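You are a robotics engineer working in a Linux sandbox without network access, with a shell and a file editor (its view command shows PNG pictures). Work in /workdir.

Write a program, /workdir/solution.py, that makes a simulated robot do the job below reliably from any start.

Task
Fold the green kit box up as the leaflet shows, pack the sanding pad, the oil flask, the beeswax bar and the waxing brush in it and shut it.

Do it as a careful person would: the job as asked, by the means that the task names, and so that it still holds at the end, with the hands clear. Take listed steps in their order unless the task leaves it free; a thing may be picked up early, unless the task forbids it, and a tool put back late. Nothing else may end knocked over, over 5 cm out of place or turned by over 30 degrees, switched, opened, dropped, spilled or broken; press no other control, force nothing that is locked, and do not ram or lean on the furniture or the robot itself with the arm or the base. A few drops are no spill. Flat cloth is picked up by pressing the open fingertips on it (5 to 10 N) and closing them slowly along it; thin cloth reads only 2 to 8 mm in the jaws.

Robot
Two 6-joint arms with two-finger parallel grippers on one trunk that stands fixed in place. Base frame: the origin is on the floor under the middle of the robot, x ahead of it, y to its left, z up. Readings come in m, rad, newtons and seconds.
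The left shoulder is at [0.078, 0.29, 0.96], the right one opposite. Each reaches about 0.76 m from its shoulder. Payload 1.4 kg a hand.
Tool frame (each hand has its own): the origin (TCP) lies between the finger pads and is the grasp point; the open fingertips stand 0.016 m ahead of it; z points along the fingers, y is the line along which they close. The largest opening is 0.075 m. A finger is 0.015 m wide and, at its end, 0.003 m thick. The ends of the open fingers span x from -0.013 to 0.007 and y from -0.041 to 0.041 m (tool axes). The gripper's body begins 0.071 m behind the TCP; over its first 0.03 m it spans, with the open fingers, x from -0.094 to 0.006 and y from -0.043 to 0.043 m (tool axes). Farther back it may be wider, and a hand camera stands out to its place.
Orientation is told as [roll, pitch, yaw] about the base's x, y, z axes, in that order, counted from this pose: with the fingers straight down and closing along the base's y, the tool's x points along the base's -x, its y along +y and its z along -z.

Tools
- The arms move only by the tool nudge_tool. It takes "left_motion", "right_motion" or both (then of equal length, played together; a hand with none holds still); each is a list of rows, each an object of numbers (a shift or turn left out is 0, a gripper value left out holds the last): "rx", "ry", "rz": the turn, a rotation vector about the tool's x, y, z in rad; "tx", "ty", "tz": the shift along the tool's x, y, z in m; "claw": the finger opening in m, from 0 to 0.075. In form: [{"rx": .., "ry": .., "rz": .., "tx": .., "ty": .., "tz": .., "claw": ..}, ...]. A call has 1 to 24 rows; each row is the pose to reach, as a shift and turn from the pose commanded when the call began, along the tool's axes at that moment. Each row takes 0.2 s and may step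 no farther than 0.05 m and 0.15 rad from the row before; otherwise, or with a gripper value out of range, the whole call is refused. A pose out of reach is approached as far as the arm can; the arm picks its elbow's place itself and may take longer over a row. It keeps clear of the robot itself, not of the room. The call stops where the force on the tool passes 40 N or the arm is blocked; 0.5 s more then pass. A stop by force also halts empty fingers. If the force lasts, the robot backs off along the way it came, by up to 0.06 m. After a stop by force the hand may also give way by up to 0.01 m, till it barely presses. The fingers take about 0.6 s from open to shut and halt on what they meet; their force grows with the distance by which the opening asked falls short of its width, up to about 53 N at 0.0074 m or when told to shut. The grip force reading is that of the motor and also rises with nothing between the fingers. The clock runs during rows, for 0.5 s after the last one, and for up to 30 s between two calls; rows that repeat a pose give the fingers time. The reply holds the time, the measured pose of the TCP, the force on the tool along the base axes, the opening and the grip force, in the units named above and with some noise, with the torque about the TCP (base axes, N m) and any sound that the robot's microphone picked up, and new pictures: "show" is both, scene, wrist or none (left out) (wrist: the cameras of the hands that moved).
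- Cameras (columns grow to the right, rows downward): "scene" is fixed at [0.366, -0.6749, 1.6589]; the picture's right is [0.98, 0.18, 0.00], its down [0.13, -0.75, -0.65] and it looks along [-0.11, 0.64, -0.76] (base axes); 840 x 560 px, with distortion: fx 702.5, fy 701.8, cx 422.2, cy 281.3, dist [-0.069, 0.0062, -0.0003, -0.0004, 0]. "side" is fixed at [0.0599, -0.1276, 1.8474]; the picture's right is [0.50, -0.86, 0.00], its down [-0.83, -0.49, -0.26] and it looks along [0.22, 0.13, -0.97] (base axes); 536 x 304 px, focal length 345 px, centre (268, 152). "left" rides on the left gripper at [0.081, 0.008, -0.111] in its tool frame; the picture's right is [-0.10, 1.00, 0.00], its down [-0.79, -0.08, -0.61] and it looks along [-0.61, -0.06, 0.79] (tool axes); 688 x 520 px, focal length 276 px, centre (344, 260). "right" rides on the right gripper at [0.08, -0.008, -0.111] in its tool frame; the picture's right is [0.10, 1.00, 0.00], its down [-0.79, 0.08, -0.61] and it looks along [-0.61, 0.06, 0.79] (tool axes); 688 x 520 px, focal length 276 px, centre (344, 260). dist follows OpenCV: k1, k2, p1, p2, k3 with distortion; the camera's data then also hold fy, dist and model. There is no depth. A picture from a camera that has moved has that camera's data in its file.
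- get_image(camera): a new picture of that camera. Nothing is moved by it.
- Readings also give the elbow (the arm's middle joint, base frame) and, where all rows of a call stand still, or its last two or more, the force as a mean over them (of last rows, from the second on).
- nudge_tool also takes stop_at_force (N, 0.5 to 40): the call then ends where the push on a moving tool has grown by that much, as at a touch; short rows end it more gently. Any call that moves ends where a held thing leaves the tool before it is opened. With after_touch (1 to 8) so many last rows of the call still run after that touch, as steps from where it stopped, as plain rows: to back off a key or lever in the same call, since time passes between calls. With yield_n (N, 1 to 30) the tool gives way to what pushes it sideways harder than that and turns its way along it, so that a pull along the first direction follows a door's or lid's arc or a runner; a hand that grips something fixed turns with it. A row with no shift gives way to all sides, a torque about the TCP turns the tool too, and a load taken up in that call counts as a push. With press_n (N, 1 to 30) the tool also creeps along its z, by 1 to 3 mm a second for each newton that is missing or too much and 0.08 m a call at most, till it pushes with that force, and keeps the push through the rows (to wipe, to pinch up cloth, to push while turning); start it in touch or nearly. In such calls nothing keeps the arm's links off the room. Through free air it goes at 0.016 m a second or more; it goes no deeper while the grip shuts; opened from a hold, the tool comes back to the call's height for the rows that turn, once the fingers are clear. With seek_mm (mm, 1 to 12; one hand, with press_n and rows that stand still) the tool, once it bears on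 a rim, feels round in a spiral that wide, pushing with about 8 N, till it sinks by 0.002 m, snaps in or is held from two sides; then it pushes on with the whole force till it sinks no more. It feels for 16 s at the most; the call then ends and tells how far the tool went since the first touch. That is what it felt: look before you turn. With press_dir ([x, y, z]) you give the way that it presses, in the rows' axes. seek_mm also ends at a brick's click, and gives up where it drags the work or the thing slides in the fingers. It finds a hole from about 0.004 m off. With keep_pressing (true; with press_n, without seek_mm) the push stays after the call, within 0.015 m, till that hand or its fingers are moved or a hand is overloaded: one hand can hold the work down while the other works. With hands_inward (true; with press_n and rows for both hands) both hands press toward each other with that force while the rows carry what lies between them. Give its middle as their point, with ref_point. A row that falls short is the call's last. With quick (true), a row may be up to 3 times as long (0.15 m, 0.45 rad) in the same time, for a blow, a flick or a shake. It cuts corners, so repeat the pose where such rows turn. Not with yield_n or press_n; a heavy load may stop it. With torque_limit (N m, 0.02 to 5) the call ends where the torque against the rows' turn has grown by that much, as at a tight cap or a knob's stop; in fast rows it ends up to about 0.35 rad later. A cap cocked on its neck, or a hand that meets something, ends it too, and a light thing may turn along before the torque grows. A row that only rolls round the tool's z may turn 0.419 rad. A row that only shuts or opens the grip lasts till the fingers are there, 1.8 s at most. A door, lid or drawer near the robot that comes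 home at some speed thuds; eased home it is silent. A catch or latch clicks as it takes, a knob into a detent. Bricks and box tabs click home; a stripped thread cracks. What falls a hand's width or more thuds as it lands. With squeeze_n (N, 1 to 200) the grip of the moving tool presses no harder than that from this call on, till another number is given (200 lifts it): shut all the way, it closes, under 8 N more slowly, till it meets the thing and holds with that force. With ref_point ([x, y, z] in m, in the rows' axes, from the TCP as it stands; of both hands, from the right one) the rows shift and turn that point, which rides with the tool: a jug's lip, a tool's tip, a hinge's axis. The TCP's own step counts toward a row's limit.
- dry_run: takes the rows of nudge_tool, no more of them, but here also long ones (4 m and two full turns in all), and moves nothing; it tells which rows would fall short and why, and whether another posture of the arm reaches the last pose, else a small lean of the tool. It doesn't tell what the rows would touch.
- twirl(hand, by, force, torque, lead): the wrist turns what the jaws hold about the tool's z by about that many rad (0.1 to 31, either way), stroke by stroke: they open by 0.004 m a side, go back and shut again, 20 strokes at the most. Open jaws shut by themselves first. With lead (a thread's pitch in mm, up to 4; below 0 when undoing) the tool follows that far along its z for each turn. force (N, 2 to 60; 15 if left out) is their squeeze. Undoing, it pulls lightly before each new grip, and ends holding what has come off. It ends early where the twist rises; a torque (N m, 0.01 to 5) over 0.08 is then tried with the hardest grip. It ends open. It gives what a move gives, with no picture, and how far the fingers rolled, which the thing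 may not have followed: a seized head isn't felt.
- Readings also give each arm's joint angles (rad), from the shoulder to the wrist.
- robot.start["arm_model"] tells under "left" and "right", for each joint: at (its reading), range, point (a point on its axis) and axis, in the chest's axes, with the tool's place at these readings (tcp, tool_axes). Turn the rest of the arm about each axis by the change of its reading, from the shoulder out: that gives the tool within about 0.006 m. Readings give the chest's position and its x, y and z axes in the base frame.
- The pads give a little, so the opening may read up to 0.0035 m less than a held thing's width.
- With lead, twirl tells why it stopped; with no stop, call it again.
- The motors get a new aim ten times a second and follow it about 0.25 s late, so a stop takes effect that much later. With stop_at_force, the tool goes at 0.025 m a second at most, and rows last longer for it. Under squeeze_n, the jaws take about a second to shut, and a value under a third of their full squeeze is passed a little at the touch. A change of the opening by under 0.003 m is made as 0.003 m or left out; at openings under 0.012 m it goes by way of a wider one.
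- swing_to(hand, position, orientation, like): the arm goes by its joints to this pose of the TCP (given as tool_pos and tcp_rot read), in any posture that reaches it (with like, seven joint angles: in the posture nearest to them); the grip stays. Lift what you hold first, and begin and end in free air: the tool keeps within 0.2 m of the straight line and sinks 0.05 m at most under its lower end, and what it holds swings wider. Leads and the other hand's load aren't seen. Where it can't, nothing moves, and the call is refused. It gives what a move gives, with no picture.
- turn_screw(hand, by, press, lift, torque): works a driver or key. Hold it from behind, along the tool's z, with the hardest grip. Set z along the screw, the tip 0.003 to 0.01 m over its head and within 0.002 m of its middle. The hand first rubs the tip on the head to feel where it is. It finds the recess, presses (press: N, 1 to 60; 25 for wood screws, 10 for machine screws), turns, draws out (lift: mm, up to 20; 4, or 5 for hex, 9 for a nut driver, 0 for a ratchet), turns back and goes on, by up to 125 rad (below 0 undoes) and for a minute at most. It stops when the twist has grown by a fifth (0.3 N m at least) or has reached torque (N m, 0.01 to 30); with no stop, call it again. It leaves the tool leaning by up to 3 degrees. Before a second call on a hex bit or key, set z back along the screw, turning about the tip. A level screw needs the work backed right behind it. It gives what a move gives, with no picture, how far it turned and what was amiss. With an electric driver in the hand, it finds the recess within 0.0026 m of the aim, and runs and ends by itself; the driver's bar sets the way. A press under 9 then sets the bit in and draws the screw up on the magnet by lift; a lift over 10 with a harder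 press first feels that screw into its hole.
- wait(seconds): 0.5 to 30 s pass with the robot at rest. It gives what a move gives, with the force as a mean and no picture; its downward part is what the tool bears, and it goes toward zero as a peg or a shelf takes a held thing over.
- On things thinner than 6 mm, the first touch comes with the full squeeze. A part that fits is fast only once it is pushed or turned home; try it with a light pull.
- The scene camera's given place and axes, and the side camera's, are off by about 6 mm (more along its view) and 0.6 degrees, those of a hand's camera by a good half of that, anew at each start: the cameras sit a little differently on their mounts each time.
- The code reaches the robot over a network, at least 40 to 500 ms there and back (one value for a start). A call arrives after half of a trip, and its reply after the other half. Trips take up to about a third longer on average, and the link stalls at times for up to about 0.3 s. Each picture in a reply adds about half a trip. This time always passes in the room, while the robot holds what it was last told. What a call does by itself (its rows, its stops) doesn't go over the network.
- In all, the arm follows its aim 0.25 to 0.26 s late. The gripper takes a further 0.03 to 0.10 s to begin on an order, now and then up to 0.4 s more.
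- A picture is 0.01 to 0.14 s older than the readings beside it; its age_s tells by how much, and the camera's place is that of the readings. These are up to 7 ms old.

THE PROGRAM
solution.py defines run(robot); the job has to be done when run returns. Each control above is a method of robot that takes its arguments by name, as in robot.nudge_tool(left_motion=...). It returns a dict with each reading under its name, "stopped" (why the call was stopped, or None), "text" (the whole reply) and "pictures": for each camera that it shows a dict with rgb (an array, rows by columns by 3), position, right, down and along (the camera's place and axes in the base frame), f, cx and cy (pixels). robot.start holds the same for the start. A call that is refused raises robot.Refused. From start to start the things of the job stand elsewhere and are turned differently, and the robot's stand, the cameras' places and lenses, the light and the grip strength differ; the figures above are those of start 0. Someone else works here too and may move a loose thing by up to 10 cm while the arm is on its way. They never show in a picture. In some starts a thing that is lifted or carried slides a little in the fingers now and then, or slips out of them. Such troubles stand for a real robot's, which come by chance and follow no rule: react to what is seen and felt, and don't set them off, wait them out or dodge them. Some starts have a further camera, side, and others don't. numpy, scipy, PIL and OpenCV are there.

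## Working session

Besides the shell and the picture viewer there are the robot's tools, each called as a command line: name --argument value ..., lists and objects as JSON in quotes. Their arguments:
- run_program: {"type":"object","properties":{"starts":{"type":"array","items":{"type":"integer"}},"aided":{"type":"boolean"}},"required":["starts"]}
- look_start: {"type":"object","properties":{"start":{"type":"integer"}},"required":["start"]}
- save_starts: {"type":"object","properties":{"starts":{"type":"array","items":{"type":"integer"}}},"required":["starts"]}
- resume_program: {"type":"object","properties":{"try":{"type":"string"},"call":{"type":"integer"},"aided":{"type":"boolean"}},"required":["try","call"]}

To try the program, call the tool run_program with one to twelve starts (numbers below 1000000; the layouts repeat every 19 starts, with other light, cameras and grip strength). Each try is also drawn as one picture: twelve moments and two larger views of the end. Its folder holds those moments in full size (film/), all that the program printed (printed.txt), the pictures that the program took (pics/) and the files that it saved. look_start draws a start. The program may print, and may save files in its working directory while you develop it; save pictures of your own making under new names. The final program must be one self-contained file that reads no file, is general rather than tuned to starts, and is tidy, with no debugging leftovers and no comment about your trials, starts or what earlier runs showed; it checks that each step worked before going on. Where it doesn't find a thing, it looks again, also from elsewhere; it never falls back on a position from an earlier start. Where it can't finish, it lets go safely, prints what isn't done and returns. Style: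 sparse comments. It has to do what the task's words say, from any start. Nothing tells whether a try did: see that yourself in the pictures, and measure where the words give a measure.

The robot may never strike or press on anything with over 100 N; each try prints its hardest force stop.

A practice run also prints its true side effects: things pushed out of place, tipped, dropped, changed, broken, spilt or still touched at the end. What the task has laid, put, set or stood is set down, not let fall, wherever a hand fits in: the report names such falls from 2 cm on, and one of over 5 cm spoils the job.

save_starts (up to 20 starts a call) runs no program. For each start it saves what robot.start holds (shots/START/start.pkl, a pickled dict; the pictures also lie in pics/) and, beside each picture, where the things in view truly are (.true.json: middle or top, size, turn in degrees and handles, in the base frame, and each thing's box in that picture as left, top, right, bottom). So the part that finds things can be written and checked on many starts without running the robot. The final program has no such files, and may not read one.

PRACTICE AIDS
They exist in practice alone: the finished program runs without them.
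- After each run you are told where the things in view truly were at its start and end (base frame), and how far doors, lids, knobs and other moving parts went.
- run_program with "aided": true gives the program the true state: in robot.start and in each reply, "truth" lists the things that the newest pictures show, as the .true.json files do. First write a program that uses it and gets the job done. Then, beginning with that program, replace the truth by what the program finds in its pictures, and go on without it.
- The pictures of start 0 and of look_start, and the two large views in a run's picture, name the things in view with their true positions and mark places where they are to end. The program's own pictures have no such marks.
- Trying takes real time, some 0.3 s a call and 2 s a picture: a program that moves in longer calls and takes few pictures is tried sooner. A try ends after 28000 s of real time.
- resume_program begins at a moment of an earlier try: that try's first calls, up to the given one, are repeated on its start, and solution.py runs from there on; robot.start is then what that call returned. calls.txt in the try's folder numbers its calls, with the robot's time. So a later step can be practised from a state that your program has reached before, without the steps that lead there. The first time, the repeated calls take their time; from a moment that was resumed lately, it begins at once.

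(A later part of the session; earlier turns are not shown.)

```bash
cd /workdir; cat src/fold.py src/place.py
```

```text
# ---------------------------------------------------------------- folding
CREASE = 1.2  # N m that a metre of crease resists with


def resistance(name, angle, rest):
    """The moment of a crease that is bent on from where it rests. A side's ears come down on the flat walls and must bend too."""
    return CREASE * PANELS[name].width * (np.clip((angle - rest) / (12 + 0.9 * rest), 0, 1) + name.endswith('side') * np.interp(angle, (130, 145), (0, 1)))


def hand_axes(F, tilt, lean, roll, skew=0):
    """Pointing at a panel that lies flat in F, tilted over its crease and leaning along it; at roll 0 the jaws close across it."""
    return F[:3, :3] @ turn(EY, -tilt) @ turn(EZ, skew) @ turn(EX, -lean) @ turn(EZ, roll) @ tool(-EZ, x=EY)


def finger_points(claw, side):
    sides = (1, -1) if side == 0 else (side,)
    return np.vstack([(EDGES + [0, claw / 2, 0]) * [1, s, 1] for s in sides])


def against(box, name, R, along, overlap, side=0, back=0.0, flank=True):
    """The pose in which a finger of the shut hand (side 0: both) touches a panel's outer face, its tip that far from the free edge,
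    and the place on the panel where it touches. With flank, a panel that has not come upright yet is met by the finger's flank on its edge.
    """
    F, panel = box.frames[name], PANELS[name]
    out, normal = F[:3, 0], F[:3, 2]
    edge = apply(F, (panel.length, along, -CARD / 2))
    if flank and normal[2] > 0:
        tip, away = edge - EZ * min(overlap, edge[2] - TABLE - 0.001), np.cross(F[:3, 1], EZ)
    else:
        tip, away = edge - overlap * out, -normal
    T = at_point(R, tip, (0.002, 0, TIP_Z))
    p = (apply(T, finger_points(0, side)) - edge) @ F[:3, :3]
    depth = p[:, 2] / -(away @ normal)
    reach = p[:, 0] + depth * (away @ out)
    on = (reach < 0.001) & (p[:, 1] + along > panel.low[1]) & (p[:, 1] + along < panel.high[1])
    first = np.argmax(np.where(on, depth, -1 - reach))
    return shifted(T, away * (back + depth[first])), (panel.length + reach[first], along + p[first, 1])


def pushing(box, name, T, load):
    """A step that pushes a panel on; while that lies low, also toward its crease so that its edge stays on the finger."""
    F = box.frames[name]
    return Step(T, 0.0, -F[:3, 0] * np.interp(F[2, 2], (0.3, 0.8), (0.5, 6.0)) * (load > 0), box=box, normal=F[:3, 2], load=load)


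def hold_steps(box, option, force=16.0):
    name, spot, heading, lean, roll = option
    R = turn(EZ, heading) @ turn(EY, lean) @ turn(EZ, roll) @ DOWN
    own = (0.007 if R[2, 0] < 0 else -0.003, 0, TIP_Z)
    return [Step(at_point(R, apply(box.frames[name], (*spot, 0)) + EZ * CARD / 2, own), 0.0, -force * EZ, own)]


def hold_options(hand, box, holds):
    options = []
    for rank, (name, spot) in enumerate(holds):
        way = BASES[hand] - apply(box.frames[name], (*spot, 0))
        home = deg(np.arctan2(way[1], way[0]))
        options += [(0.4 * rank + (swing / 60) ** 2 + ((lean - 38) / 16) ** 2 + (roll % 180 != 0) * 0.3, (name, spot, round(home + swing), lean, roll))
                    for swing, lean, roll in product(range(-80, 81, 20), (15, 28, 38, 46), range(0, 360, 45))]
    return options


def approach(rig, hand, pose_of, claw):
    """Travels to a pose close to the work, looks from there, and makes up for what that shows."""
    rig.travel(hand, pose_of(), claw)
    rig.sight.loosen(0.002)
    if not rig.look(hand) and not rig.look('scene', 'side'):
        raise Setback('the box is not where it was')
    rig.follow(hand, [Step(pose_of())], limit=3)


def take_hold(rig, hand, hold):
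    def step(tipped=False):
        rig.sight.tipped = tipped
        return hold_steps(rig.box, hold)[0]

    approach(rig, hand, lambda: shifted(step().T, 0.012 * EZ), 0.0)
    above, last = step().T, step(hold[0] == 'lid')
    down = [Step(T) for T in line(shifted(above, 0.006 * EZ), last.T, 0.007)]
    rig.ease(hand, down + [Step(last.T, 0.0, last.push * part, last.point) for part in (0.2, 0.5, 0.8, 1, 1)])
    rig.holder, rig.holding, rig.held = hand, last, hold[:2]


def let_go(rig):
    hand, step, tipped = rig.holder, rig.holding, rig.sight.tipped
    rig.holder, rig.sight.tipped = None, False
    if hand:
        rig.send({hand: [Step(step.T, 0.0, step.push * part, step.point) for part in (0.6, 0.3, 0)]})
        rig.withdraw(hand, 0.03 + 0.025 * tipped)


def swept_card(boxes):
    """Points on the edges of the panels that move from box to box, as spheres that may be passed more closely than an arm."""
    pts = [np.zeros((0, 3))]
    for a, b in zip(boxes, boxes[1:]):
        change = {name: b.angles[name] - angle for name, angle in a.angles.items()}
        moving = [any(abs(change[link]) > 3 for link in lineage(name)) for name in NAMES]
        for t in np.linspace(0, 1, int(sum(map(abs, change.values())) / 8) + 2):
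            frames = list(a.folded({name: a.angles[name] + t * by for name, by in change.items()}).frames.values())
            pts += [apply(frames[i], EDGE_AT[EDGE_PANEL == i][::2]) for i in np.flatnonzero(moving)]
    pts = np.vstack(pts)
    return np.c_[pts, np.full(len(pts), -0.005)]


def assign(rig, what, options, steps_of, holds):
    """Chooses which hand does a job and how, and has the other one hold the box down. Each new try varies the choice."""
    rig.sight.tipped = holds[0][0] == 'lid'
    box, plans = rig.box, []
    options = [(dislike + rig.tries * rig.dice.random(), option) for dislike, option in options]
    if rig.holder and rig.held in holds:
        hand = other(rig.holder)
        option, cost = rig.choose(hand, options, steps_of, rig.spheres(rig.holder))
        if option is not None and gaps_between(rig.spheres(rig.holder)[0], swept_card([step.box for step in steps_of(option)])).min() > 0.012:
            plans.append((cost - 3, hand, option, None))
    for hand in HANDS:
        option, cost = rig.choose(hand, options, steps_of, None, min([HOPELESS] + [plan[0] for plan in plans]))
        if option is None:
            continue
        helper, card = other(hand), swept_card([step.box for step in steps_of(option)])
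        real, told = rig.swept(hand, steps_of(option))
        hold, _ = rig.choose(helper, hold_options(helper, box, holds), lambda o: hold_steps(box, o), (np.vstack([real, card]), told), 400)
        if hold is None:
            continue
        steps = hold_steps(box, hold)
        option, cost = rig.choose(hand, options, steps_of, rig.swept(helper, steps))
        if option is not None:
            plans.append((cost + rig.cost(helper, steps, (card, told[-1:])) + 0.4 * holds.index(hold[:2]), hand, option, hold))
    if not plans:
        raise Trouble(f'no way to {what}')
    cost, hand, option, hold = min(plans, key=lambda plan: plan[0])
    if hold:
        rig.sight.tipped = bool(rig.holder) and rig.held[0] == 'lid'
        let_go(rig)
        if gaps_between(rig.spheres(hand)[0], rig.swept(other(hand), hold_steps(box, hold))[0]).min() < 0.08:
            rig.travel(hand, home_pose(hand))
        take_hold(rig, other(hand), hold)
    rig.worker = hand
    rig.planned(hand, what, (option, hold), cost, lambda _: steps_of(option))
    return hand, option


def peel(rig, names, places, holds, down=14.0, squeeze=8.0, inward=6.0):
    """Lifts a low panel's edge: one fingertip rests on the card inside the crease, the other pinches the edge up."""
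    length = sum(PANELS[name].length for name in names)
    rest = sum(rig.box.angles[name] for name in names)

    def grip(option, angle, inside=min(0.016, 0.069 - length), pin=None):
        along, lean, roll, skew, _ = option
        H = rig.box.crease(names[0])
        span = np.array([inside + length * np.cos(rad(angle)) + 0.005 * (angle == 0), length * np.sin(rad(angle))])
        R = hand_axes(H, deg(np.arctan2(span[1], span[0])) - 3, lean, roll, skew)
        width = min(OPEN, np.linalg.norm(span) / np.cos(rad(skew)))
        own = np.array([0.007 if R[2, 0] < -0.02 else -0.003, np.sign(-R[:, 1] @ H[:3, 0]) * width / 2, TIP_Z])
        pin = apply(H, (-inside, along, CARD / 2)) if pin is None else pin
        point = own * [1, np.interp(angle, (0, 6), (0.3, 1)), 1] + R[2] * span[1]
        push = -down * EZ - inward * H[:3, 0] * np.interp(angle, (0, 50), (1, 0.8))
        return Step(at_point(R, pin, own), width, push, point, rig.box.folded({name: (rest + angle) / len(names) for name in names})), own

    options = [(i * 0.2 + (lean / 25) ** 2 + (skew / 7) ** 2 + ((50 - top) / 12) ** 2, (along, lean, roll, skew, top))
               for (i, along), lean, roll, skew, top in product(enumerate(places), (0, 15, -15, 28, -28, 38, -38), (0, 180), (0, 10, -10, 18, -18), (50, 43, 36, 29))]
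    hand, option = assign(rig, 'lift the ' + names[-1], options, lambda o: [grip(o, angle)[0] for angle in (0, o[-1])], holds)
    arm, top = rig.arms[hand], option[-1]
    approach(rig, hand, lambda: shifted(grip(option, 0)[0].T, (0.012 + length * np.sin(rad(rest))) * EZ), grip(option, 0)[0].claw)
    start, own = grip(option, 0)
    rig.follow(hand, [Step(shifted(start.T, z * EZ)) for z in (0.005, 0.003)], limit=3)
    rig.send({hand: [Step(start.T, None, -part * down * EZ, start.point) for part in (0.15, 0.4, 0.7, 1)] + [start]}, rest=1)
    rig.trace(hand, start)
    rig.send({hand: [Step(start.T, 0.0, start.push, start.point)]}, squeeze_n=squeeze)
    rig.trace(hand, start)
    pin = apply(arm.pose, own * [1, arm.width / start.claw, 1])
    pin[2] = TABLE + CARD
    inside = max(0.0, arm.width * np.cos(rad(option[3])) - length + 0.002)
    for angles in np.array_split(np.linspace(0, top, top // 3)[1:], 2):
        steps = [grip(option, angle, inside, pin)[0] for angle in angles]
        rig.send({hand: [Step(step.T, None, step.push, step.point) for step in steps]})
        rig.trace(hand, steps[-1])
        if arm.width < length - 0.012:
            break
    last = steps[-1]
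    rig.send({hand: [Step(last.T, OPEN, -0.6 * down * EZ, own)] * 2}, squeeze_n=200)
    rig.ease(hand, [Step(last.T, None, -0.3 * down * EZ, own), Step(last.T), Step(shifted(last.T, 0.015 * EZ))])
    rig.sight.expect({names[-1]: kept_angle(rest + angles[-1] - 4)}, 6)


def overhang(R, F):
    """How far the shut fingers' flank that faces the crease hangs over."""
    p = finger_points(0, 0) @ R.T
    low, high = p[p[:, 2] < p[:, 2].min() + 0.005], p[p[:, 2] < p[:, 2].min() + 0.025]
    return deg(np.arctan2((low @ F[:3, 0]).min() - (high @ F[:3, 0]).min(), 0.02))


def fold_over(rig, name, top, places, holds):
    """Pushes a raised panel over with the shut fingers, then lets it spring back to what it keeps."""
    panel = PANELS[name]
    rig.sight.tipped = holds[0][0] == 'lid'
    H, rest = rig.box.crease(name), rig.box.angles[name]
    deep = 0.3 * panel.length
    first = min(deep, panel.length * np.sin(rad(rest)) - 0.001)

    def push(option, angle, back=0.0):
        along, tilt, lean, roll = option
        now = rig.box.folded({name: angle})
        overlap = np.interp(angle, (55, 90), (first, deep))
        T, (out, _) = against(now, name, hand_axes(H, tilt, lean, roll), along, overlap, back=back)
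        return pushing(now, name, T, (back <= 0) * resistance(name, angle + 1, rest) / max(out, panel.length - overlap))

    def press(angle, share=1.0):
        step = push(option, angle)
        return Step(step.T, 0.0, share * step.load * step.normal, box=step.box)

    hang = {pose: overhang(hand_axes(H, *pose), H) for pose in product((-25, -15, -5, 5, 15, 25), (0, 15, -15, 30, -30, 42, -42), range(0, 360, 45))}
    options = [(i * 0.2 + (max(0, h + 5) / 12) ** 2 + (pose[0] / 30) ** 2 + (pose[1] / 30) ** 2 + (pose[2] % 90 != 0) * 0.3, (along, *pose))
               for i, along in enumerate(places) for pose, h in hang.items() if h < 45]
    hand, option = assign(rig, 'fold the ' + name, options, lambda o: [push(o, rest, 0.008), push(o, 80), push(o, top)], holds)
    approach(rig, hand, lambda: shifted(push(option, rest, 0.008).T, 0.008 * EZ), 0.0)
    rig.follow(hand, [Step(push(option, rest, 0.006).T)] * 2, limit=3)
    angles, free = np.linspace(rest, top, int((top - rest) / 9) + 2), rig.arms[hand].bias
    rig.follow(hand, [push(option, angle) for angle in angles[angles < 85]], patience=3)
    rig.arms[hand].bias = free
    rig.follow(hand, [press(angle, 0.85) for angle in np.r_[angles[angles >= 85], top]], 8, patience=2)
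    kept = kept_angle(top)
    rig.ease(hand, [press(angle, max(0, 0.6 - i / 10)) for i, angle in enumerate(np.linspace(top, kept - 10, 12))] + [push(option, kept - 10, 0.006)], rows=8)
    rig.sight.expect({name: kept}, 6)
    rig.sight.doubt([ear for ear in NAMES if PANELS[ear].parent == name], 5)
    rig.withdraw(hand)


def fold_ear(rig, name, holds, top=163, loose=0.0048):
    """Takes the ear loosely between the jaws and turns it in, far past square and back."""
    rest, upward = rig.box.angles[name], np.sign(rig.box.crease(name)[2, 1])

    def held(option, angle, claw=loose, lift=0.0, pull=0.0):
        out, first, last, ahead, flip = option
        now, askew = rig.box.folded({name: angle}), max(0, ahead - angle + rest)
        F = now.frames[name]
        axes = (F @ bend(askew))[:3, :3]
        R = tool(axes @ turn(EZ, np.interp(angle, (0, top), (first, last))) @ (-upward * EY), y=flip * axes[:, 2])
        T = at_point(R, apply(F, (out, 0.002 * upward, 0)), (0.002, 0, TIP_Z + lift))
        return Step(T, claw + 0.025 * np.sin(rad(askew)), pull * resistance(name, angle, rest) / out * F[:3, 2], box=now)

    options = [((first / 22) ** 2 + (last / 22) ** 2 + (ahead / 16) ** 2 + (0.047 - out) * 100, (out, first, last, ahead, flip))
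               for out, first, last, ahead, flip in product((0.047, 0.04), (0, 12, -12, 24, -24), (0, 12, -12, 24, -24), (0, 15, 30), (1, -1))]
    hand, option = assign(rig, 'fold the ' + name, options, lambda o: [held(o, rest, 0.026, 0.025)] + [held(o, a) for a in (rest, 45, 85, 125, top) if a >= rest], holds)
    approach(rig, hand, lambda: held(option, rest, 0.026, 0.03).T, 0.026)
    rig.follow(hand, [held(option, rest, 0.026, lift) for lift in (0.012, 0)], limit=2)
    rig.send({hand: [held(option, rest)]}, rest=1, squeeze_n=200)
    for angles in np.array_split(np.linspace(rest, top, int((top - rest) / 7) + 5)[1:], 4):
        rig.send({hand: [held(option, angle, pull=0.8) for angle in angles]})
        rig.trace(hand, held(option, angles[-1]))
        rig.arms[hand].make_up(0.6, 2)
    kept = kept_angle(top - 6)
    rig.ease(hand, [held(option, angle) for angle in np.linspace(top, kept, 11)])
    rig.send({hand: [held(option, kept, 0.024, lift) for lift in (0, 0, 0.012, 0.03, 0.05)]})
    rig.sight.expect({name: kept}, 6)
    rig.sight.doubt([PANELS[name].parent], 3)


FRONT = ('front wall', 'wall top', 'inner wall')
LOCKED = {'front wall': 90, 'wall top': 85, 'inner wall': 95, 'left side': 89, 'right side': 89, 'left front ear': 90, 'right front ear': 90}
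HEEL = np.array([-0.085, 0, -0.071])


def astride(rig, option, height, claw, down=0.0):
    """The jaws round the end of the double wall, the hand leaning so far that its heel lies on the wall's top."""
    lean, roll = option
    H, box = rig.box.crease('front wall'), rig.box.folded(LOCKED)
    ahead = hand_axes(H, 0, 0, roll)[:, 0]
    T = at_point(tool(-EZ, x=ahead) @ turn(EY, lean), apply(H, (-0.004, 0, height)) + 0.066 * ahead)
    return Step(T, claw, -down * EZ - 2 * H[:3, 0], HEEL, box.folded(dict.fromkeys(FRONT, 0)))


TUNE = dict(hook=68, wall=86, hook2=66, over=0, lim=6, pat=2, flat=8, low=0.7)


def roll_front(rig, holds):
    """Bends the inner wall into a hook, pushes the front wall up by it, and rolls it over the ears."""
    box, rig.sounds = rig.box, []
    H = box.crease('front wall')
    wall, hook = box.angles['front wall'], box.angles['wall top'] + box.angles['inner wall']
    rest = wall + hook
    first = min(0.012, apply(box.frames['inner wall'], (0.052, 0, -CARD / 2))[2] - TABLE - 0.001)
    U = TUNE
    # the front wall's angle, the wall top's and the inner wall's, and the share of their strength that wall and hook resist with
    path = np.array([(wall, box.angles['wall top'], box.angles['inner wall'], 0, 0)] + [row for row in (
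        (U['flat'] + 2, 16, 24, 0.9, 0.9), (U['flat'], U['hook'] * 0.4, U['hook'] * 0.6, U['low'], 1), (25, U['hook'] * 0.39, U['hook'] * 0.58, 1, 0.95), (U['wall'], U['hook2'] * 0.4, U['hook2'] * 0.6, 1, 0.85),
        (U['wall'] + 1, 30, 70, 0.9, 1.2), (88, 45, 95, 0.9, 1.3), (90, 90, 90, 0.9, 1)) if sum(row[:3]) > rest + 10 and row[0] > wall - 5])

    def state(total):
        row = [np.interp(total, path[:, :3].sum(1), column) for column in path.T]
        return rig.box.folded(dict(zip(FRONT, row))), np.array(row[3:])

    def push(option, total, back=0.0):
        along, tilt, lean, roll, steep, _ = option
        now, shares = state(total)
        R = hand_axes(H, np.interp(total, (40, 70, 90, 145, 185, 225, 270), (tilt, U['over'], U['over'], -steep, -steep, -8, 8)), lean, roll)
        side = np.sign(-R[:, 1] @ H[:3, 0])
        T, (out, _) = against(now, 'inner wall', R, along, np.interp(total, (40, 75), (first, 0.012)), side, back, flank=total < 90)
        claw = np.interp(total, (105, 140), (0, 0.058))
        if total > 145:
            claw = min(0.058, trailing_gap(now, T, side) + np.interp(total, (175, 200), (0.005, 0)))
        touch = apply(now.frames['inner wall'], (out, along, 0))
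        levers = np.array([np.cross(-H[:3, 1], touch - apply(now.frames[name], (x, along, 0))) for name, x in (('front wall', 0), ('wall top', 0.0035))])
        force = np.linalg.lstsq(np.vstack([levers, 0.004 * np.eye(3)]), np.r_[shares * CREASE * 0.18, 0, 0, 0], rcond=None)[0]
        force = force * np.interp(total, (200, 250), (1, 0)) - np.interp(total, (200, 235, 270), (0, 5, 3)) * EZ
        force -= now.frames['front wall'][:3, 0] * max(0, np.interp(total, (60, 90), (6.5, 0)) + force @ now.frames['front wall'][:3, 0]) * (total < 90)
        return Step(T @ frame(p=(0, -side * claw / 2, 0)), claw, force * (back <= 0), (0, side * claw / 2, TIP_Z), now)

    def trailing_gap(now, T, side):
        F = now.frames['front wall']
        p = (apply(T, finger_points(0, -side)) - F[:3, 3]) @ F[:3, :3]
        way = -side * T[:3, 1] @ F[:3, :3]
        gap = (p[:, 2] + CARD / 2) / -way[2]
        reach = p[:, 0] + gap * way[0]
        return max(0.0, gap[reach < max(0.0545, reach.min() + 0.001)].max())

    def steps_of(option):
        rolling = [push(option, rest, 0.008)] + [push(option, total) for total in (80, 144, 180, 220, 266) if total > rest]
        return rolling + [astride(rig, (option[-1], option[3]), 0.01, 0.012, 20)]

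    options = [(((0.055 - along) / 0.02) ** 2 + ((tilt + 15) / 12) ** 2 + (lean / 18) ** 2 + ((28 - steep) / 8) ** 2 + (22 - heel) / 2,
                (along * np.cos(rad(roll)), tilt, lean, roll, steep, heel))
               for along, tilt, lean, roll, steep, heel in product((0.055, 0.04, 0.025), (-15, -5, 5, 15), (0, 12, -12, 24, -24), (0, 180), (28, 20), (22, 19))]
    hand, option = assign(rig, 'fold the front wall', options, steps_of, holds)
    approach(rig, hand, lambda: shifted(push(option, rest, 0.008).T, 0.008 * EZ), push(option, rest).claw)
    rig.follow(hand, [Step(push(option, rest, 0.006).T)] * 2, limit=3)
    totals = np.linspace(270, rest, int((270 - rest) / 9) + 2)[::-1]
    rig.follow(hand, [push(option, total) for total in totals], limit=U['lim'], patience=U['pat'])
    rig.send({hand: [Step(push(option, 270).T, 0.0)]}, rest=4, squeeze_n=40)
    rig.trace(hand, push(option, 270))
    rig.mark('rolled')
    seat_tabs(rig, hand, (option[-1], option[3]))


def seat_tabs(rig, hand, option):
    """Presses the wall's top down with the heel of the hand while the jaws pinch the tabs into their slots."""
    arm = rig.arms[hand]

    def pressing(claw, down, rise=0.0):
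        return astride(rig, option, apply(inv(rig.box.crease('front wall')), tip_of(arm.pose))[2] + rise, claw, down)

    arm.bias = np.zeros(6)
    rig.send({hand: [Step(T, 0.022) for T in line(arm.pose, astride(rig, option, 0.02, 0).T, 0.01, 0.06)]}, rest=1, squeeze_n=200)
    rig.follow(hand, [astride(rig, option, 0.018, 0.016), astride(rig, option, 0.016, 0.012)], limit=4)
    for downs in ((6, 13, 19, 24), (18, 27), (18, 30)):
        for down in downs:
            rig.send({hand: [pressing(0.012, down)]}, rest=1)
            rig.trace(hand, pressing(0.012, down))
        rig.send({hand: [pressing(0.0, down)]}, rest=2)
        rig.trace(hand, pressing(0.0, 24))
        rig.send({hand: [pressing(0.016, down)]}, rest=2)
        rig.trace(hand, pressing(0.016, 24))
        if 'click' in rig.sounds:
            break
    rig.ease(hand, [pressing(0.03, down) for down in (24, 16, 8, 0)] + [pressing(0.03, 0, 0.01)])
    rig.sight.expect(LOCKED, 1 if 'click' in rig.sounds else 4)
    rig.withdraw(hand, 0.05)


def raise_back(rig, holds):
    """Takes the flap loosely between the jaws, stands the back wall up by it, and lays the lid back again."""
    rest = rig.box.angles['flap']

    def held(option, angle):
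        along, steep, first, last, end, flip = option
        now = rig.box.folded({'back wall': angle, 'lid': np.interp(angle, (0, 20), (0, 4)), 'flap': np.interp(angle, (0, 10, 30, 90), (steep, steep - 8, 25, end))})
        F = now.frames['flap']
        R = tool(F[:3, :3] @ turn(EZ, np.interp(angle, (20, 85), (first, last))) @ -EX, y=flip * F[:3, 2])
        return Step(at_point(R, apply(F, (0.024, along, 0)), (0.002, 0, TIP_Z)), 0.006, box=now)

    def under(option, back, lift=0.0):
        R, H = held(option, 0).T[:3, :3], rig.box.crease('flap')
        edge = PANELS['flap'].length * np.cos(rad(rest))
        return Step(at_point(R, apply(H, (edge - 0.014 + back, option[0], 0.003 + lift)), (0.002, -np.sign(R[2, 1]) * 0.015, TIP_Z)), 0.03, box=rig.box)

    options = [((first / 30) ** 2 + ((last - first) / 50) ** 2 + (along / 0.06) ** 2 + ((15 - end) / 30) ** 2 + (steep - 36) / 10, (along, steep, first, last, end, flip))
               for along, steep, first, last, end, flip in product((0, 0.03, -0.03, 0.05, -0.05), (36, 48, 60), (0, 15, -15, 30, -30), range(-60, 61, 20), (15, 0, -15), (1, -1))]
    hand, option = assign(rig, 'raise the back wall', options, lambda o: [under(o, 0.022), under(o, 0)] + [held(o, angle) for angle in (10, 45, 70, 90)], holds)
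    approach(rig, hand, lambda: under(option, 0.022, 0.02).T, 0.03)
    rig.follow(hand, [under(option, *place) for place in ((0.022, 0.007), (0.02, 0), (0.01, 0), (0, 0), (0, 0))], limit=3)
    rig.send({hand: [Step(under(option, 0, 0.008).T, 0.014), held(option, 3)]}, rest=1, squeeze_n=200)
    rig.trace(hand, held(option, 3))
    for start, end in ((3, 60), (60, 94), (94, 20), (20, 0)):
        rig.send({hand: [held(option, angle) for angle in np.linspace(start, end, abs(end - start) // 5 + 2)[1:]]})
        rig.trace(hand, held(option, end))
    rig.ease(hand, [held(option, angle) for angle in np.linspace(0, 20, 6)])
    rig.send({hand: [Step(held(option, 20).T @ frame(p=-back * EZ), 0.03) for back in (0, 0, 0.015, 0.03, 0.045)]})
    rig.sight.expect({'back wall': 18, 'lid': 0, 'flap': max(rest, kept_angle(option[1]))}, 4)


# ---------------------------------------------------------------- laying the blank straight
def rim(box, names=NAMES):
    """Points along the cut edges, as spheres just over the table."""
    pts = np.vstack([apply(box.frames[name], EDGE_AT[EDGE_PANEL == NAMES.index(name)]) for name in names])
    return np.c_[pts[:, :2], np.full(len(pts), TABLE + 0.005), np.zeros(len(pts))]


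def slid(start, goal, share):
    middle = frame(p=(0, -0.06, 0))
    return between(start @ middle, goal @ middle, share) @ inv(middle)


def best_place(rig):
    """The pose, clear of the things around, in which both arms get at the blank best; None if it lies well enough."""
    start, own = rig.box.pose, rig.box.moved(np.eye(4))
    edge, wall = rig.leaflet[0, 3] - DEPTH, rig.leaflet[0, 3]
    facing = np.sign(start[0, 0])
    parts = [(rim(own, names)[::3], room) for names, room in ((['flap'], 0.05), (['inner wall'], 0.035), (['left wing', 'right wing'], 0.025))]
    whole = rim(own)[::2]

    def at(pose, spheres):
        return np.c_[apply(pose, spheres[:, :3])[:, :2], spheres[:, 2:]]

    def awkward(pose):
        x, y = pose[0, 3], pose[1, 3] * facing
        return ((deg(np.arcsin(pose[1, 0])) / 5) ** 2 + (max(0, abs(x - 0.395) - 0.01) / 0.02) ** 2 + (max(0, y - 0.12) / 0.05) ** 2 + max(0, 0.09 - y) / 0.02
                + (max(0, edge + 0.115 - x) / 0.008) ** 2 + (max(0, x + 0.18 - wall) / 0.008) ** 2)

    def crowded(pose):
        cost = sum(4 * (max(0, 1 - rig.item_gaps(at(pose, pts)).min() / room)) ** 2 for pts, room in parts)
        count = int(np.linalg.norm(at(pose, whole) - at(start, whole), axis=1).max() / 0.02) + 1
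        path = np.vstack([at(slid(start, pose, t), whole) for t in np.arange(1, count + 1) / count])
        beyond = max(0, path[:, 1].max() - rig.span[1], path[:, 0].max() - max(wall - 0.01, at(start, whole)[:, 0].max()))
        return cost + (beyond / 0.01) ** 2 + (max(0, min(0.012, rig.item_gaps(at(start, whole)).min()) - rig.item_gaps(path).min()) / 0.0015) ** 2

    poses = [frame(turn(EZ, 90 - 90 * facing + yaw), (x, start[1, 3] + dy, TABLE))
             for yaw, x, dy in product((0, 4, -4, 8, -8, 13, -13), np.arange(0.34, 0.47, 0.0125), np.arange(-0.09, 0.091, 0.015))]
    best, pick = awkward(start) + crowded(start) - 2.5, None
    for dislike, pose in sorted(((awkward(pose) + 5 * np.linalg.norm(pose[:3, 3] - start[:3, 3]), pose) for pose in poses), key=lambda pair: pair[0]):
        if dislike >= best:
            break
        best, pick = min((best, pick), (dislike + crowded(pose), pose), key=lambda pair: pair[0])
    return pick


def slide(rig, goal, force=10.0):
    """Both hands press their fingertips on the card and draw it over the table."""
    ends = [[('base', (0, 0.05)), ('base', (0, 0.02))], [('lid', (0.1, 0)), ('lid', (0.06, 0))]][::int(np.sign(goal[0, 0]))]
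    holds, rival = {}, None

    def dragging(hold, box, share, part=1.0):
        step, ahead = (hold_steps(box.moved(slid(box.pose, goal, t)), hold, force * part)[0] for t in (share, share + 0.01))
        step.push = step.push + 0.5 * force * part * unit(ahead.T[:3, 3] - step.T[:3, 3] + 1e-9) * (0 < share < 1)
        step.box = box.moved(slid(box.pose, goal, share))
        return step

    for hand, spots in zip(HANDS, ends):
        holds[hand], cost = rig.choose(hand, hold_options(hand, rig.box, spots), lambda o: [dragging(o, rig.box, t) for t in (0.01, 0.99)], rival)
        if holds[hand] is None:
            raise Setback('no way to slide the blank')
        rival = rig.swept(hand, [dragging(holds[hand], rig.box, t) for t in (0.01, 0.99)])
        rig.planned(hand, 'slide it', holds[hand], cost, lambda o: [dragging(o, rig.box, t) for t in (0.01, 0.99)])
    for hand in HANDS:
        approach(rig, hand, lambda: shifted(dragging(holds[hand], rig.box, 0).T, 0.01 * EZ), 0.0)
    box = rig.box
    for arm in rig.arms.values():
        arm.bias = np.zeros(6)
    rig.send({hand: [dragging(holds[hand], box, 0, part) for part in (0, 0, 0.3, 0.7, 1)] for hand in HANDS})
    count = int(max(np.linalg.norm(dragging(hold, box, 1).T - dragging(hold, box, 0).T) for hold in holds.values()) / 0.02) + 2
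    for shares in np.linspace(0, 0.99, 2 * count + 1)[1:].reshape(-1, 2):
        rig.send({hand: [dragging(holds[hand], box, t) for t in shares] for hand in HANDS})
        for hand in HANDS:
            rig.trace(hand, dragging(holds[hand], box, shares[-1]))
            rig.arms[hand].make_up(0.5, 3)
    last = {}
    for hand, arm in rig.arms.items():
        step = dragging(holds[hand], box, 1)
        T = shifted(step.T, (tip_of(arm.pose) - tip_of(step.T)) * [1, 1, 0])
        last[hand] = [Step(T, 0.0, step.push * part, step.point) for part in (0.8, 0.4, 0.1)] + [Step(shifted(T, z * EZ)) for z in (0.005, 0.02, 0.045, 0.07)]
        arm.bias = np.zeros(6)
    rig.send(last)
    rig.sight.x[Sight.BOX:Sight.BOX + 3] = goal[0, 3], goal[1, 3], np.arctan2(goal[1, 0], goal[0, 0])


def square_up(rig):
    for _ in range(2):
        goal = best_place(rig)
        if goal is None or rig.box.angles['back wall'] > 9:
            return
        say('GOAL', goal[:2, 3] * 1000, deg(np.arctan2(goal[1, 0], goal[0, 0])).round(), rig.status())
        let_go(rig)
        try:
            slide(rig, goal)
        except Setback as why:
            say('SETBACK', why)
            rig.clear()
        rig.sight.loosen(0.012)
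        if not rig.look('scene', *HANDS):
            seek_box(rig)
```

```bash
cd /workdir; cat src/survey.py src/job.py src/p1.py src/p2.py src/dev.py
```

```text
# ---------------------------------------------------------------- getting to know the place
ALL_CAMERAS = ('scene', 'side') + HANDS
DEPTH = 0.375  # of the table, in front of the leaflet


def find_box(rig, pictures):
    sight = rig.sight
    sight.locate([(picture, sight.camera(picture.camera)) for picture in pictures])
    return max([sight.fit(picture) for picture in sorted(pictures, key=lambda picture: picture.camera in HANDS)])


def seek_box(rig):
    rig.clear()
    for spot in ((0.4, 0.15), (0.4, 0), (0.45, 0.25)):
        if find_box(rig, rig.pictures(*ALL_CAMERAS)) > 0.6:
            return
        look_at(rig, 'left', (*spot, TABLE))
    raise Trouble('the box is not to be seen')


def find_leaflet(rig, pictures):
    """The pose of the leaflet, from the line along which table turns into paper; just behind the blank if that isn't seen."""
    cell, length = 0.004, 105
    near = rig.box.pose[0, 3] + 0.05
    grid = np.stack(np.meshgrid(np.arange(0, 0.3, cell), np.arange(-0.45, 0.45, cell), [0], indexing='ij'), -1)[:, :, 0]
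    best = (0.08, frame(turn(EY, 33), (rim(rig.box)[:, 0].max() + 0.02, rig.box.pose[1, 3], TABLE)))
    for yaw in range(-12, 13):
        F = frame(turn(EZ, yaw), (near, rig.box.pose[1, 3], TABLE))
        votes, weights = 0, 0.2
        for picture in pictures:
            uv = picture.project(rig.sight.camera(picture.camera), apply(F, grid.reshape(-1, 3))).reshape(*grid.shape[:2], 2)
            red, green, blue = (sample(picture.rgb[..., i], uv) + 5 for i in range(3))
            pale, clear = blue / np.maximum(red, green), sample(picture.clear, uv)
            weight = clear[4:] * clear[:-4] * (1 if picture.camera == 'scene' else 0.3)
            votes += weight * np.clip(np.minimum(np.log(blue[4:] / blue[:-4]), 2 * (pale[4:] - pale[:-4])), -0.1, 0.3)
            weights += weight
        score = cv2.blur(votes / weights, (length, 3), borderType=cv2.BORDER_CONSTANT) * (1 - grid[2:-2, :, 0])
        i, j = np.unravel_index(score.argmax(), score.shape)
        if score[i, j] > best[0]:
            best = score[i, j], frame(turn(EZ, yaw) @ turn(EY, 33), apply(F, grid[i + 2, j]))
    return best[1]


def viewing(hand, target, option, aside=-0.01):
    swing, lean, roll, distance = option
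    way = BASES[hand] - target
    R = turn(EZ, deg(np.arctan2(way[1], way[0])) + swing) @ turn(EY, lean) @ turn(EZ, 180 - swing + roll) @ DOWN
    return at_point(R, target, (aside, 0, distance))


def look_at(rig, hand, target, poorness=lambda C: 0.0, distances=(0.08, 0.12, 0.17)):
    """Brings the hand's camera over the target, where its view is the least poor."""
    arm, options = rig.arms[hand], []
    for option in product((0, 35, -35), (0, 17, 34, 50), (0, 40, -40, 80, -80), distances):
        T = viewing(hand, np.array(target), option, 0.02)
        if rig.reach_cost(hand, T)[0] < 3:
            effort = 4 * np.linalg.norm(T[:3, 3] - arm.pose[:3, 3]) + 0.4 * np.linalg.norm(logm(T[:3, :3].T @ arm.pose[:3, :3]))
            options.append((effort + poorness(T @ arm.camera_mount()) + rig.tries * rig.dice.random(), T))
    T, _ = rig.choose(hand, options, lambda T: [Step(T, OPEN)], rig.spheres(other(hand)), free=True)
    if T is not None:
        rig.travel(hand, T, OPEN)


def look_at_folds(rig, hand, names, before):
    """Goes to where the edges in the picture tell most about these folds, away from the places that it has looked from."""
    box, lens, rival = rig.box, rig.sight.lenses[hand], rig.spheres(other(hand))[0]
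    moved = [name for name in NAMES if set(names) & set(lineage(name))]

    def poorness(C):
        pts, _, across, owner = visible_edges(lens, C, box, moved)
        rays = (pts - C[:3, 3])[:, None] * np.linspace(0.2, 1, 9)[:, None] + C[:3, 3]
        free = gaps_between(np.c_[rays.reshape(-1, 3), np.full(rays.size // 3, 0.015)], rival).reshape(-1, 9).min(1) > 0
        shifts = edge_slopes(lens, C, box, pts, across, owner, False)[free][:, [8 + NAMES.index(name) for name in names]]
        telling = np.minimum(1, (2 * shifts) ** 2).sum(0).min()
        return 30 / (2 + telling) + sum(6 * np.exp(-(np.linalg.norm(C[:3, 3] - place) / 0.08) ** 2) for place in before)
    look_at(rig, hand, np.mean([apply(box.frames[name], PANELS[name].outline.mean(0)) for name in names], 0), poorness, (0.07, 0.11))


def inspect(rig, choices, judge=support, sure=4.5):
    """Measures some folds, from further places till the pictures leave no doubt. Each choice is a list of guesses."""
    names, seen, before, hand = [name for guesses in choices for name in guesses[0]], [], [], rig.worker
    for left in (3, 2, 1, 0):
        rig.sight.loosen(0.002)
        pictures = rig.sight.aligned(rig.pictures(hand, *([] if seen else ['scene'])), names)
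        seen += pictures
        margin = min([rig.sight.decide(seen, guesses, judge) for guesses in choices]) if seen else 0
        if margin > sure or not left:
            break
        before.append(rig.sight.camera(hand)[:3, 3])
        if left == 2 and not seen:
            seek_box(rig)
        if left == 1 and not rig.holder:
            hand = other(hand)
        look_at_folds(rig, hand, names, before)
    for picture in pictures:
        rig.sight.fit(picture)
    rig.checked(choices, margin, len(before))


def see_items(rig, hand, names):
    """Notes and gives the poses of those items that the hand's camera shows well from where it is."""
    picture = rig.pictures(hand)[0]
    rig.sight.fit(picture)
    eye = rig.sight.camera(hand)[:3, 3]
    found = {name: pose for name, (fit, pose) in spot_items(rig.sight, picture, names).items()
             if fit > 0.42 and np.linalg.norm(eye - pose[:3, 3]) < min(0.42, 1.45 * (eye[2] - TABLE))}
    rig.items.update(found)
    rig.spotted(found, hand)
    return found


def find_items(rig, names):
    """Looks for the items from near by: where they last were, where the fixed cameras show them, then all over the table."""
    missing = list(names)

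    def spots():
        yield from (rig.items[name][:3, 3] for name in list(missing) if name in missing and name in rig.items)
        yield np.array([0.42, -0.2, TABLE])
        for hand in HANDS:
            rig.travel(hand, home_pose(hand))
        for picture in rig.pictures('scene', 'side'):
            yield from (pose[:3, 3] for name, (_, pose) in spot_items(rig.sight, picture, list(missing)).items() if name in missing)
        yield rig.box.pose[:3, 3]
        yield from (np.array([x, y, TABLE]) for y, x in product((-0.25, -0.05, 0.15, -0.42, 0.35), (0.62, 0.3, 0.46)))

    if rig.items:
        for name in see_items(rig, rig.worker, missing):
            missing.remove(name)
    for spot in spots() if missing else ():
        hand = HANDS[int(spot[1] < 0.05)]
        if hand != rig.worker:
            rig.travel(rig.worker, home_pose(rig.worker))
        rig.worker = hand
        look_at(rig, hand, spot, lambda C: 20 * (1 + unit(spot - C[:3, 3])[2]) + 20 * abs(C[2, 3] - TABLE - 0.26))
        for name in see_items(rig, hand, missing):
            missing.remove(name)
        if not missing:
            return
    if missing:
        raise Trouble('could not find the ' + ', the '.join(missing))


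def calibrate(rig, hand):
    """The hand looks at the blank in several postures, which shows how far its readings are off."""
    s = 1 if hand == 'left' else -1
    for spot, wish in (((0, -0.03), (0, 0, 0)), ((0, -0.08), (-50 * s, 35, -70 * s)), ((0, -0.03), (0, 35, 0)), ((0, 0), (55 * s, 35, 80 * s)), ((0, -0.03), (0, 12, 95 * s))):
        target = apply(rig.box.pose, (*spot, 0))
        options = [(((np.array(change) / (25, 10, 25, 0.03)) ** 2).sum(), np.r_[wish, 0.11] + change)
                   for change in product((0, 25, -25), (0, 10, 20), (0, 25, -25), (0, 0.04))]
        option, _ = rig.choose(hand, options, lambda o: [Step(viewing(hand, target, o), OPEN)], rig.spheres(other(hand)), 12, True)
        if option is not None:
            rig.travel(hand, viewing(hand, target, option), OPEN)
            rig.look(hand)


# ---------------------------------------------------------------- the job
ON_BASE = [('base', spot) for spot in ((0, -0.03), (0, 0.03), (0, -0.05), (0, 0.05), (0, 0), (0.04, 0), (-0.04, 0))]
ON_LID = [('lid', spot) for spot in ((0.02, 0), (0, 0), (0.02, 0.03), (0.02, -0.03), (0.05, 0), (-0.015, 0))]
ON_RIM = [('wall top', (0.0035, along)) for along in (0, 0.04, -0.04, 0.07, -0.07)]
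ON_FLAT = [('lid', (0.09, 0)), ('lid', (0.04, 0))] + ON_BASE


def any_angle(name, top=130, least=-12):
    return [{name: angle} for angle in range(least, top, 3)]


def total(rig, names):
    return sum(rig.box.angles[name] for name in names)


def persist(rig, what, done, action, check, tries=6):
    """Repeats an action till the check shows that it has worked."""
    for rig.tries in range(tries):
        if done():
            return
        try:
            action()
        except Setback as why:
            say('SETBACK', why)
            rig.clear()
        check()
    if not done():
        raise Trouble(f'could not {what}')


def fold_panel(rig, name, top, enough, places, holds):
    def action():
        if rig.box.angles[name] < 9:
            peel(rig, [name], places, holds)
        else:
            fold_over(rig, name, top + 3 * max(0, rig.tries - 1), places, holds)
    persist(rig, 'fold the ' + name, lambda: rig.box.angles[name] > enough, action, lambda: inspect(rig, [any_angle(name)]), 8)


def far_first(rig, part):
    return sorted((f'left {part}', f'right {part}'), key=lambda name: -rig.box.frames[name][0, 3])


def get_ready(rig):
    pictures = [rig.sight.prepare(name, data) for name, data in rig.robot.start['pictures'].items()]
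    if find_box(rig, pictures) < 0.6:
        seek_box(rig)
    rig.leaflet = find_leaflet(rig, pictures)
    for hand in HANDS:
        rig.travel(hand, home_pose(hand))
    rig.look('scene', 'side')
    for hand in HANDS:
        calibrate(rig, hand)
        if hand == 'right':
            find_items(rig, ITEMS)
        rig.travel(hand, home_pose(hand))
    ys = np.r_[rim(rig.box)[:, 1], [F[1, 3] for F in rig.items.values()]]
    rig.span = ys.min(), ys.max()


def lift_inner_wall(rig):
    persist(rig, 'lift the inner wall', lambda: total(rig, FRONT) > 9, lambda: peel(rig, FRONT[1:], [0, 0.012, -0.012], ON_BASE),
            lambda: inspect(rig, [[{'wall top': angle / 3, 'inner wall': angle * 2 / 3} for angle in range(-6, 50, 3)]]))


def fold_sides(rig):
    for name in far_first(rig, 'side'):
        fold_panel(rig, name, 143, 73, [0, 0.03, -0.03, 0.055, -0.055], ON_BASE)


def fold_ears(rig, end):
    for name in far_first(rig, end + ' ear')[::-1]:
        persist(rig, 'fold the ' + name, lambda: rig.box.angles[name] > 76, lambda: fold_ear(rig, name, ON_FLAT), lambda: inspect(rig, [any_angle(name, least=-39)]), 4)


def fold_front(rig):
    shapes = [dict(zip(FRONT, angles)) for angles in product(range(0, 91, 10), (8, 25, 45), range(15, 100, 12))] + [{name: LOCKED[name] for name in FRONT}]

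    def check():
        if 'click' not in rig.sounds:
            inspect(rig, [shapes, any_angle('left front ear', 140, 45), any_angle('right front ear', 140, 45)])
    lift_inner_wall(rig)
    persist(rig, 'fold the front wall', lambda: total(rig, FRONT) > 262, lambda: roll_front(rig, ON_BASE), check, 5)


def fold_back(rig):
    def action():
        if rig.box.angles['flap'] < 9:
            peel(rig, ['flap'], [0, 0.03, -0.03, 0.05, -0.05], ON_BASE)
        else:
            raise_back(rig, ON_BASE)
    persist(rig, 'raise the back wall', lambda: rig.box.angles['back wall'] > 9, action, lambda: inspect(rig, [any_angle('back wall', 60), any_angle('flap', 60)]))


def fold_lid(rig):
    for name in far_first(rig, 'wing'):
        fold_panel(rig, name, 168, 84, [0, 0.015, -0.015], ON_LID)
    rig.mark('wings')
    fold_panel(rig, 'flap', 100, 42, [0, 0.02, -0.02, 0.045, -0.045], ON_LID)
    let_go(rig)
    for hand in HANDS:
        rig.travel(hand, home_pose(hand))
    inspect(rig, [any_angle('back wall', 60)])


def shut_box(rig):
    shapes = [{'back wall': wall, 'lid': lid, 'flap': 57} for wall, lid in product(range(15, 80, 8), range(0, 70, 8))]
    shapes += [{**SHUT, 'lid': lid} for lid in range(70, 93, 3)]
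    persist(rig, 'shut the lid', lambda: total(rig, ('back wall', 'lid')) > 175, lambda: shut_lid(rig, ON_RIM),
            lambda: inspect(rig, [shapes], lambda picture, box: support(picture, box) + coverage(picture, box) / 1e-4), 4)
    rig.clear()

STAGES=[('cal',lambda g: g.blind or get_ready(g)),('square',square_up),('peeled',lift_inner_wall),('sides',fold_sides),('frontears',lambda g:fold_ears(g,'front')),('tray',fold_front),('backears',lambda g:fold_ears(g,'back')),
        ('back',fold_back),('folded',fold_lid),('packed',pack),('shut',shut_box)]
def stages(g,first,last):
    names=[n for n,_ in STAGES]
    for n,f in STAGES[names.index(first):names.index(last)+1]:
        for left in (2,1,0):
            try: f(g); break
            except Setback as why:
                say('SETBACK in stage', why); g.clear()
                if not left: raise
        g.mark(n)
def play(g): stages(g,'cal','shut')
def play(g): stages(g,'cal','backears')

import pickle, base64, zlib, time
np.set_printoptions(precision=1, suppress=True, linewidth=170)
LOG = None
def say(*a): print(*a, file=LOG, flush=True) if LOG else print(*a)
def short(n): return ''.join(w[0] for w in n.split()) if ' ' in n else n[:2]
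EDGE = {(372, 185): .165}
class Spy:
    def __init__(self, robot, g): self.robot, self.g, self.start, self.Refused = robot, g, robot.start, robot.Refused; self.cmd = {h: g.arms[h].cmd for h in HANDS}
    def get_image(self, **k): r = self.robot.get_image(**k); self.g.seen(r); return r
    def wait(self, **k): r = self.robot.wait(**k); self.g.seen(r); return r
    def swing_to(self, **k):
        r = self.robot.swing_to(**k); self.g.seen(r); h = k['hand']; say('  SWING', h, r['stopped'])
        self.cmd[h] = read_pose({h + '_tool_pos': k['position'], h + '_tcp_rot': k['orientation']}, h); return r
    def nudge_tool(self, **k):
        rows = {h: [(self.cmd[h] @ frame(expm([w['r' + c] for c in 'xyz']), [w['t' + c] for c in 'xyz']), w.get('claw')) for w in k[h + '_motion']] for h in HANDS if h + '_motion' in k}
        r = self.robot.nudge_tool(**k); self.g.seen(r)
        for h in rows: self.cmd[h] = read_pose(r, h) if r['stopped'] else rows[h][-1][0]
        self.g.record.append(dict(call=self.g.calls, rows=rows, opt={a: b for a, b in k.items() if 'motion' not in a}, reply={a: b for a, b in r.items() if a != 'pictures'}))
        if r['stopped']:
            self.cmd = {h: read_pose(r, h) for h in HANDS}
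            say('  STOPPED', r['stopped'])
            for h in rows: say('  STOP call', self.g.calls, h, 'rows', len(rows[h]), 'q', deg(ik(h, read_pose(r, h))[0]), 'last', deg(ik(h, rows[h][-1][0])[0]))
        return r
def dump(g):
    d = {k: v for k, v in g.__dict__.items() if k not in ('robot', 'reply', 'arms', 'sight', 'holding', 'log', 'record')}
    s = g.holding
    d.update(arm_dicts={h: dict(a.__dict__) for h, a in g.arms.items()}, sight_dict={k: v for k, v in g.sight.__dict__.items() if k not in ('arms', 'known', 'last', 'lenses')}, hold_state=s and (s.T, s.claw, s.push, s.point))
    return pickle.dumps(d)
def restore(g, data):
    g.__dict__.update(pickle.loads(data))
    g.arms = {h: Arm.__new__(Arm) for h in HANDS}; g.sight = Sight.__new__(Sight)
    g.sight.__dict__.update(g.__dict__.pop('sight_dict'), arms=g.arms, known=(None, None), lenses={h: Lens(h, dict(f=276, cx=344, cy=260, rgb=np.zeros((520, 688), bool))) for h in HANDS})
    for k, v in dict(items={}, wanted=None, carrying=None, worker='right', span=None).items(): g.__dict__.setdefault(k, v)
    for h, d in g.__dict__.pop('arm_dicts').items(): g.arms[h].__dict__.update(d, x=g.sight.x[Sight.PARTS[h]])
    s = g.__dict__.pop('hold_state'); g.holding = s and Step(*s)
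    return g
class DevRig(Rig):
    parts = 1; verbose = True; blind = False; help = True; tries = 0; dice = np.random.default_rng(0)
    def __init__(self, robot, state=None):
        self.calls = 0; self.true = dict.fromkeys(PANELS, 0.0); self.things = {}; self.log = []
        if state: restore(self, zlib.decompress(base64.b64decode(state))); self.sounds = []; self.reply = robot.start
        else: Rig.__init__(self, robot)
        self.record = []; self.robot = Spy(robot, self)
        self.calls -= 1; self.seen(robot.start)
    def mark(self, name):
        open(f'ck_{name}_{self.calls}.txt', 'w').write(base64.b64encode(zlib.compress(dump(self))).decode())
        say('MARK', name, self.calls, 't', self.time, self.status())
        if name in ('packed', 'shut') and 'green kit box' in self.things: say('ITEMS', *[(k.split()[1], (apply(inv(self.true_pose()), t['centre']) * 1000).round()) for k, t in self.things.items() if k in ITEMS])
    def seen(self, r):
        self.calls += 1; self.time = r.get('time', getattr(self, 'time', 0))
        if 'click' in r['text'] or 'thud' in r['text']: say('  SOUND', [l for l in r['text'].split('\n') if 'click' in l or 'thud' in l])
        for x in r.get('truth') or []:
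            if 'now' in x: self.true[x['name'][14:].replace('lid wing', 'wing').replace('lid flap', 'flap')] = x['now']
            else: self.things[x['name']] = x
        t = {x['name'][14:]: x for x in r.get('truth') or []}
        if 'back wall' not in t and not self.sight.tipped and 'centre' in t.get('lid flap', {}):
            b = rad(np.arange(0, 92, 0.5)); l, f = rad(self.true['lid']), rad(self.true['flap']); B = self.true_pose(); c = apply(inv(B), t['lid flap']['centre'])
            z = 0.0015 + .053 * np.sin(b) + .1378 * np.sin(b + l) + .0222 * np.sin(b + l + f); y = -.0741 - .053 * np.cos(b) - .1378 * np.cos(b + l) - .0222 * np.cos(b + l + f)
            self.true['back wall'] = deg(b[np.argmin((z - c[2]) ** 2 + (y - c[1]) ** 2)])
    def true_pose(self):
        b = self.things['green kit box']
        return frame(turn(EZ, b['yaw'] + 180), (*b['centre'][:2], TABLE))
    def peek(self):
        self.sight.expect({k: v for k, v in self.true.items() if k != 'base'}, 1.0)
        if self.blind: B = self.true_pose(); self.sight.x[56:59] = B[0, 3], B[1, 3], np.arctan2(B[1, 0], B[0, 0])
    def status(self):
        if 'green kit box' not in self.things: return ''
        b = self.things['green kit box']
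        return ' '.join(f'{short(k)}={v:.0f}' for k, v in self.true.items() if abs(v) > 1.5) + f" | {b['centre'][0]:.3f} {b['centre'][1]:.3f} {b['yaw']:.0f}" + (f" tilt {b['tilt']}" if b['tilt'] else '')
    def belief(self):
        b = self.box
        return ' '.join(f'{short(k)}={v:.0f}' for k, v in b.angles.items() if abs(v) > 1.5) + f" | {b.pose[0, 3]:.3f} {b.pose[1, 3]:.3f} {deg(wrap(self.sight.x[58] + np.pi)):.0f}"
    def trace(self, h, s):
        if self.verbose:
            a = self.arms[h]; B = self.box.pose[:3, :3]
            want = ' '.join(f'{short(k)}:{v:.0f}' for k, v in s.box.angles.items() if abs(v - self.box.angles[k]) > 2) if s.box else ''
            say(f'   {self.calls} {h[0]} {want} err', (apply(a.pose, s.point) - apply(s.T, s.point)) @ B * 1000, 'load', a.load(a.spring - a.q) @ B, f'w {a.width * 1000:.0f}/{-1 if s.claw is None else s.claw * 1000:.0f} g {a.grip:.0f}', self.status())
    def held_state(self):
        if self.holder:
            a = self.arms[self.holder]; say('   holder', self.holder, 'tip err', (apply(a.pose, self.holding.point) - apply(self.holding.T, self.holding.point)) * 1000, 'load', a.load(a.spring - a.q), 'F', a.force)
    def planned(self, hand, what, option, cost, steps_of):
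        tight = {}; reach = 0; self.held_state()
        for s in steps_of(option):
            c, q = self.reach_cost(hand, s.T); reach = max(reach, c); self.room_cost(hand, s, q, self.spheres(other(hand)))
            for k, v in self.tight.items(): tight[k] = min(v, tight.get(k, 1))
        say(f'{hand[0]} {what}', str(option).replace('np.float64', ''), f'cost {cost:.1f} reach {reach:.1f}', {k: round(v * 1000) for k, v in tight.items() if v < 0})
    def pictures(self, *cams):
        out = Rig.pictures(self, *cams)
        for i, p in enumerate(out): self.log.append(dict(cam=p.camera, call=self.calls - len(out) + 1 + i, state=zlib.compress(dump(self))))
        return out
    def look(self, *cams):
        tips = {h: apply(inv(self.box.pose), tip_of(self.arms[h].pose)) for h in cams if h in HANDS}
        f = max(self.sight.fit(picture) for picture in self.pictures(*cams))
        say(f'  {self.calls} look', *cams, f'{f:.2f}', *[(apply(inv(self.box.pose), tip_of(self.arms[h].pose)) - t) * 1000 for h, t in tips.items()], self.errors())
        return f > 0.6
    def errors(self):
        if 'green kit box' not in self.things: return ''
        B = self.true_pose(); b = self.box
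        return ('' if self.sight.tipped else f'pose {(b.pose[:2, 3] - B[:2, 3]) * 1000} {deg(wrap(self.sight.x[58] - np.arctan2(B[1, 0], B[0, 0]))):.1f} ') + ' '.join(f'{short(k)}:{b.angles[k]:.0f}/{v:.0f}' for k, v in self.true.items() if abs(v - b.angles[k]) > 3.5)
    def checked(self, choices, margin, views):
        b = self.box
        bad = [n for c in choices for n in c[0] if abs(sum(self.true[k] - b.angles[k] for k in c[0])) > 8]
        say('=>', self.calls, self.status(), f'|| m {margin:.0f} v{views}', self.errors(), 'BADEST' if bad else '')
        if bad and self.help: self.sight.expect({n: self.true[n] for n in bad}, 3)
    def spotted(self, found, hand):
        out = []
        for k, F in found.items():
            t = self.things.get(k)
            if t and 'green kit box' in self.things:
                D = inv(frame(turn(EZ, t['yaw']), t['centre'])) @ self.true_pose() @ inv(self.box.pose) @ F
                out.append(f"{k.split()[1]} {(D[:2, 3] * 1000).round()} {(deg(np.arctan2(D[1, 0], D[0, 0])) + 90) % (360 if 'flask' in k else 180) - 90:.0f}" + (f" tilt {t['tilt']}" if t.get('tilt') else ''))
        say(f'  {self.calls} see', hand[0], *out)
    def travel(self, h, T, claw=None):
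        Rig.travel(self, h, T, claw)
        if self.travel_cost > 12: say(f'  TRAVEL {h} cost {self.travel_cost:.0f}')
    def snap(self, *cams): self.pictures(*cams)
def run(robot):
    global LOG
    LOG = open('log.txt', 'w')
    g = DevRig(robot, STATE)
    try: play(g)
    except Trouble as e: say('TROUBLE', e); print('TROUBLE', e)
    except Exception:
        import traceback; say('CRASH', traceback.format_exc())
    finally:
        say('END', g.calls, g.time, g.status())
        pickle.dump(g.log, open('log.pkl', 'wb')); pickle.dump((g.record, {h: a.__dict__ for h, a in g.arms.items()}), open('record.pkl', 'wb'))
STATE = None
```

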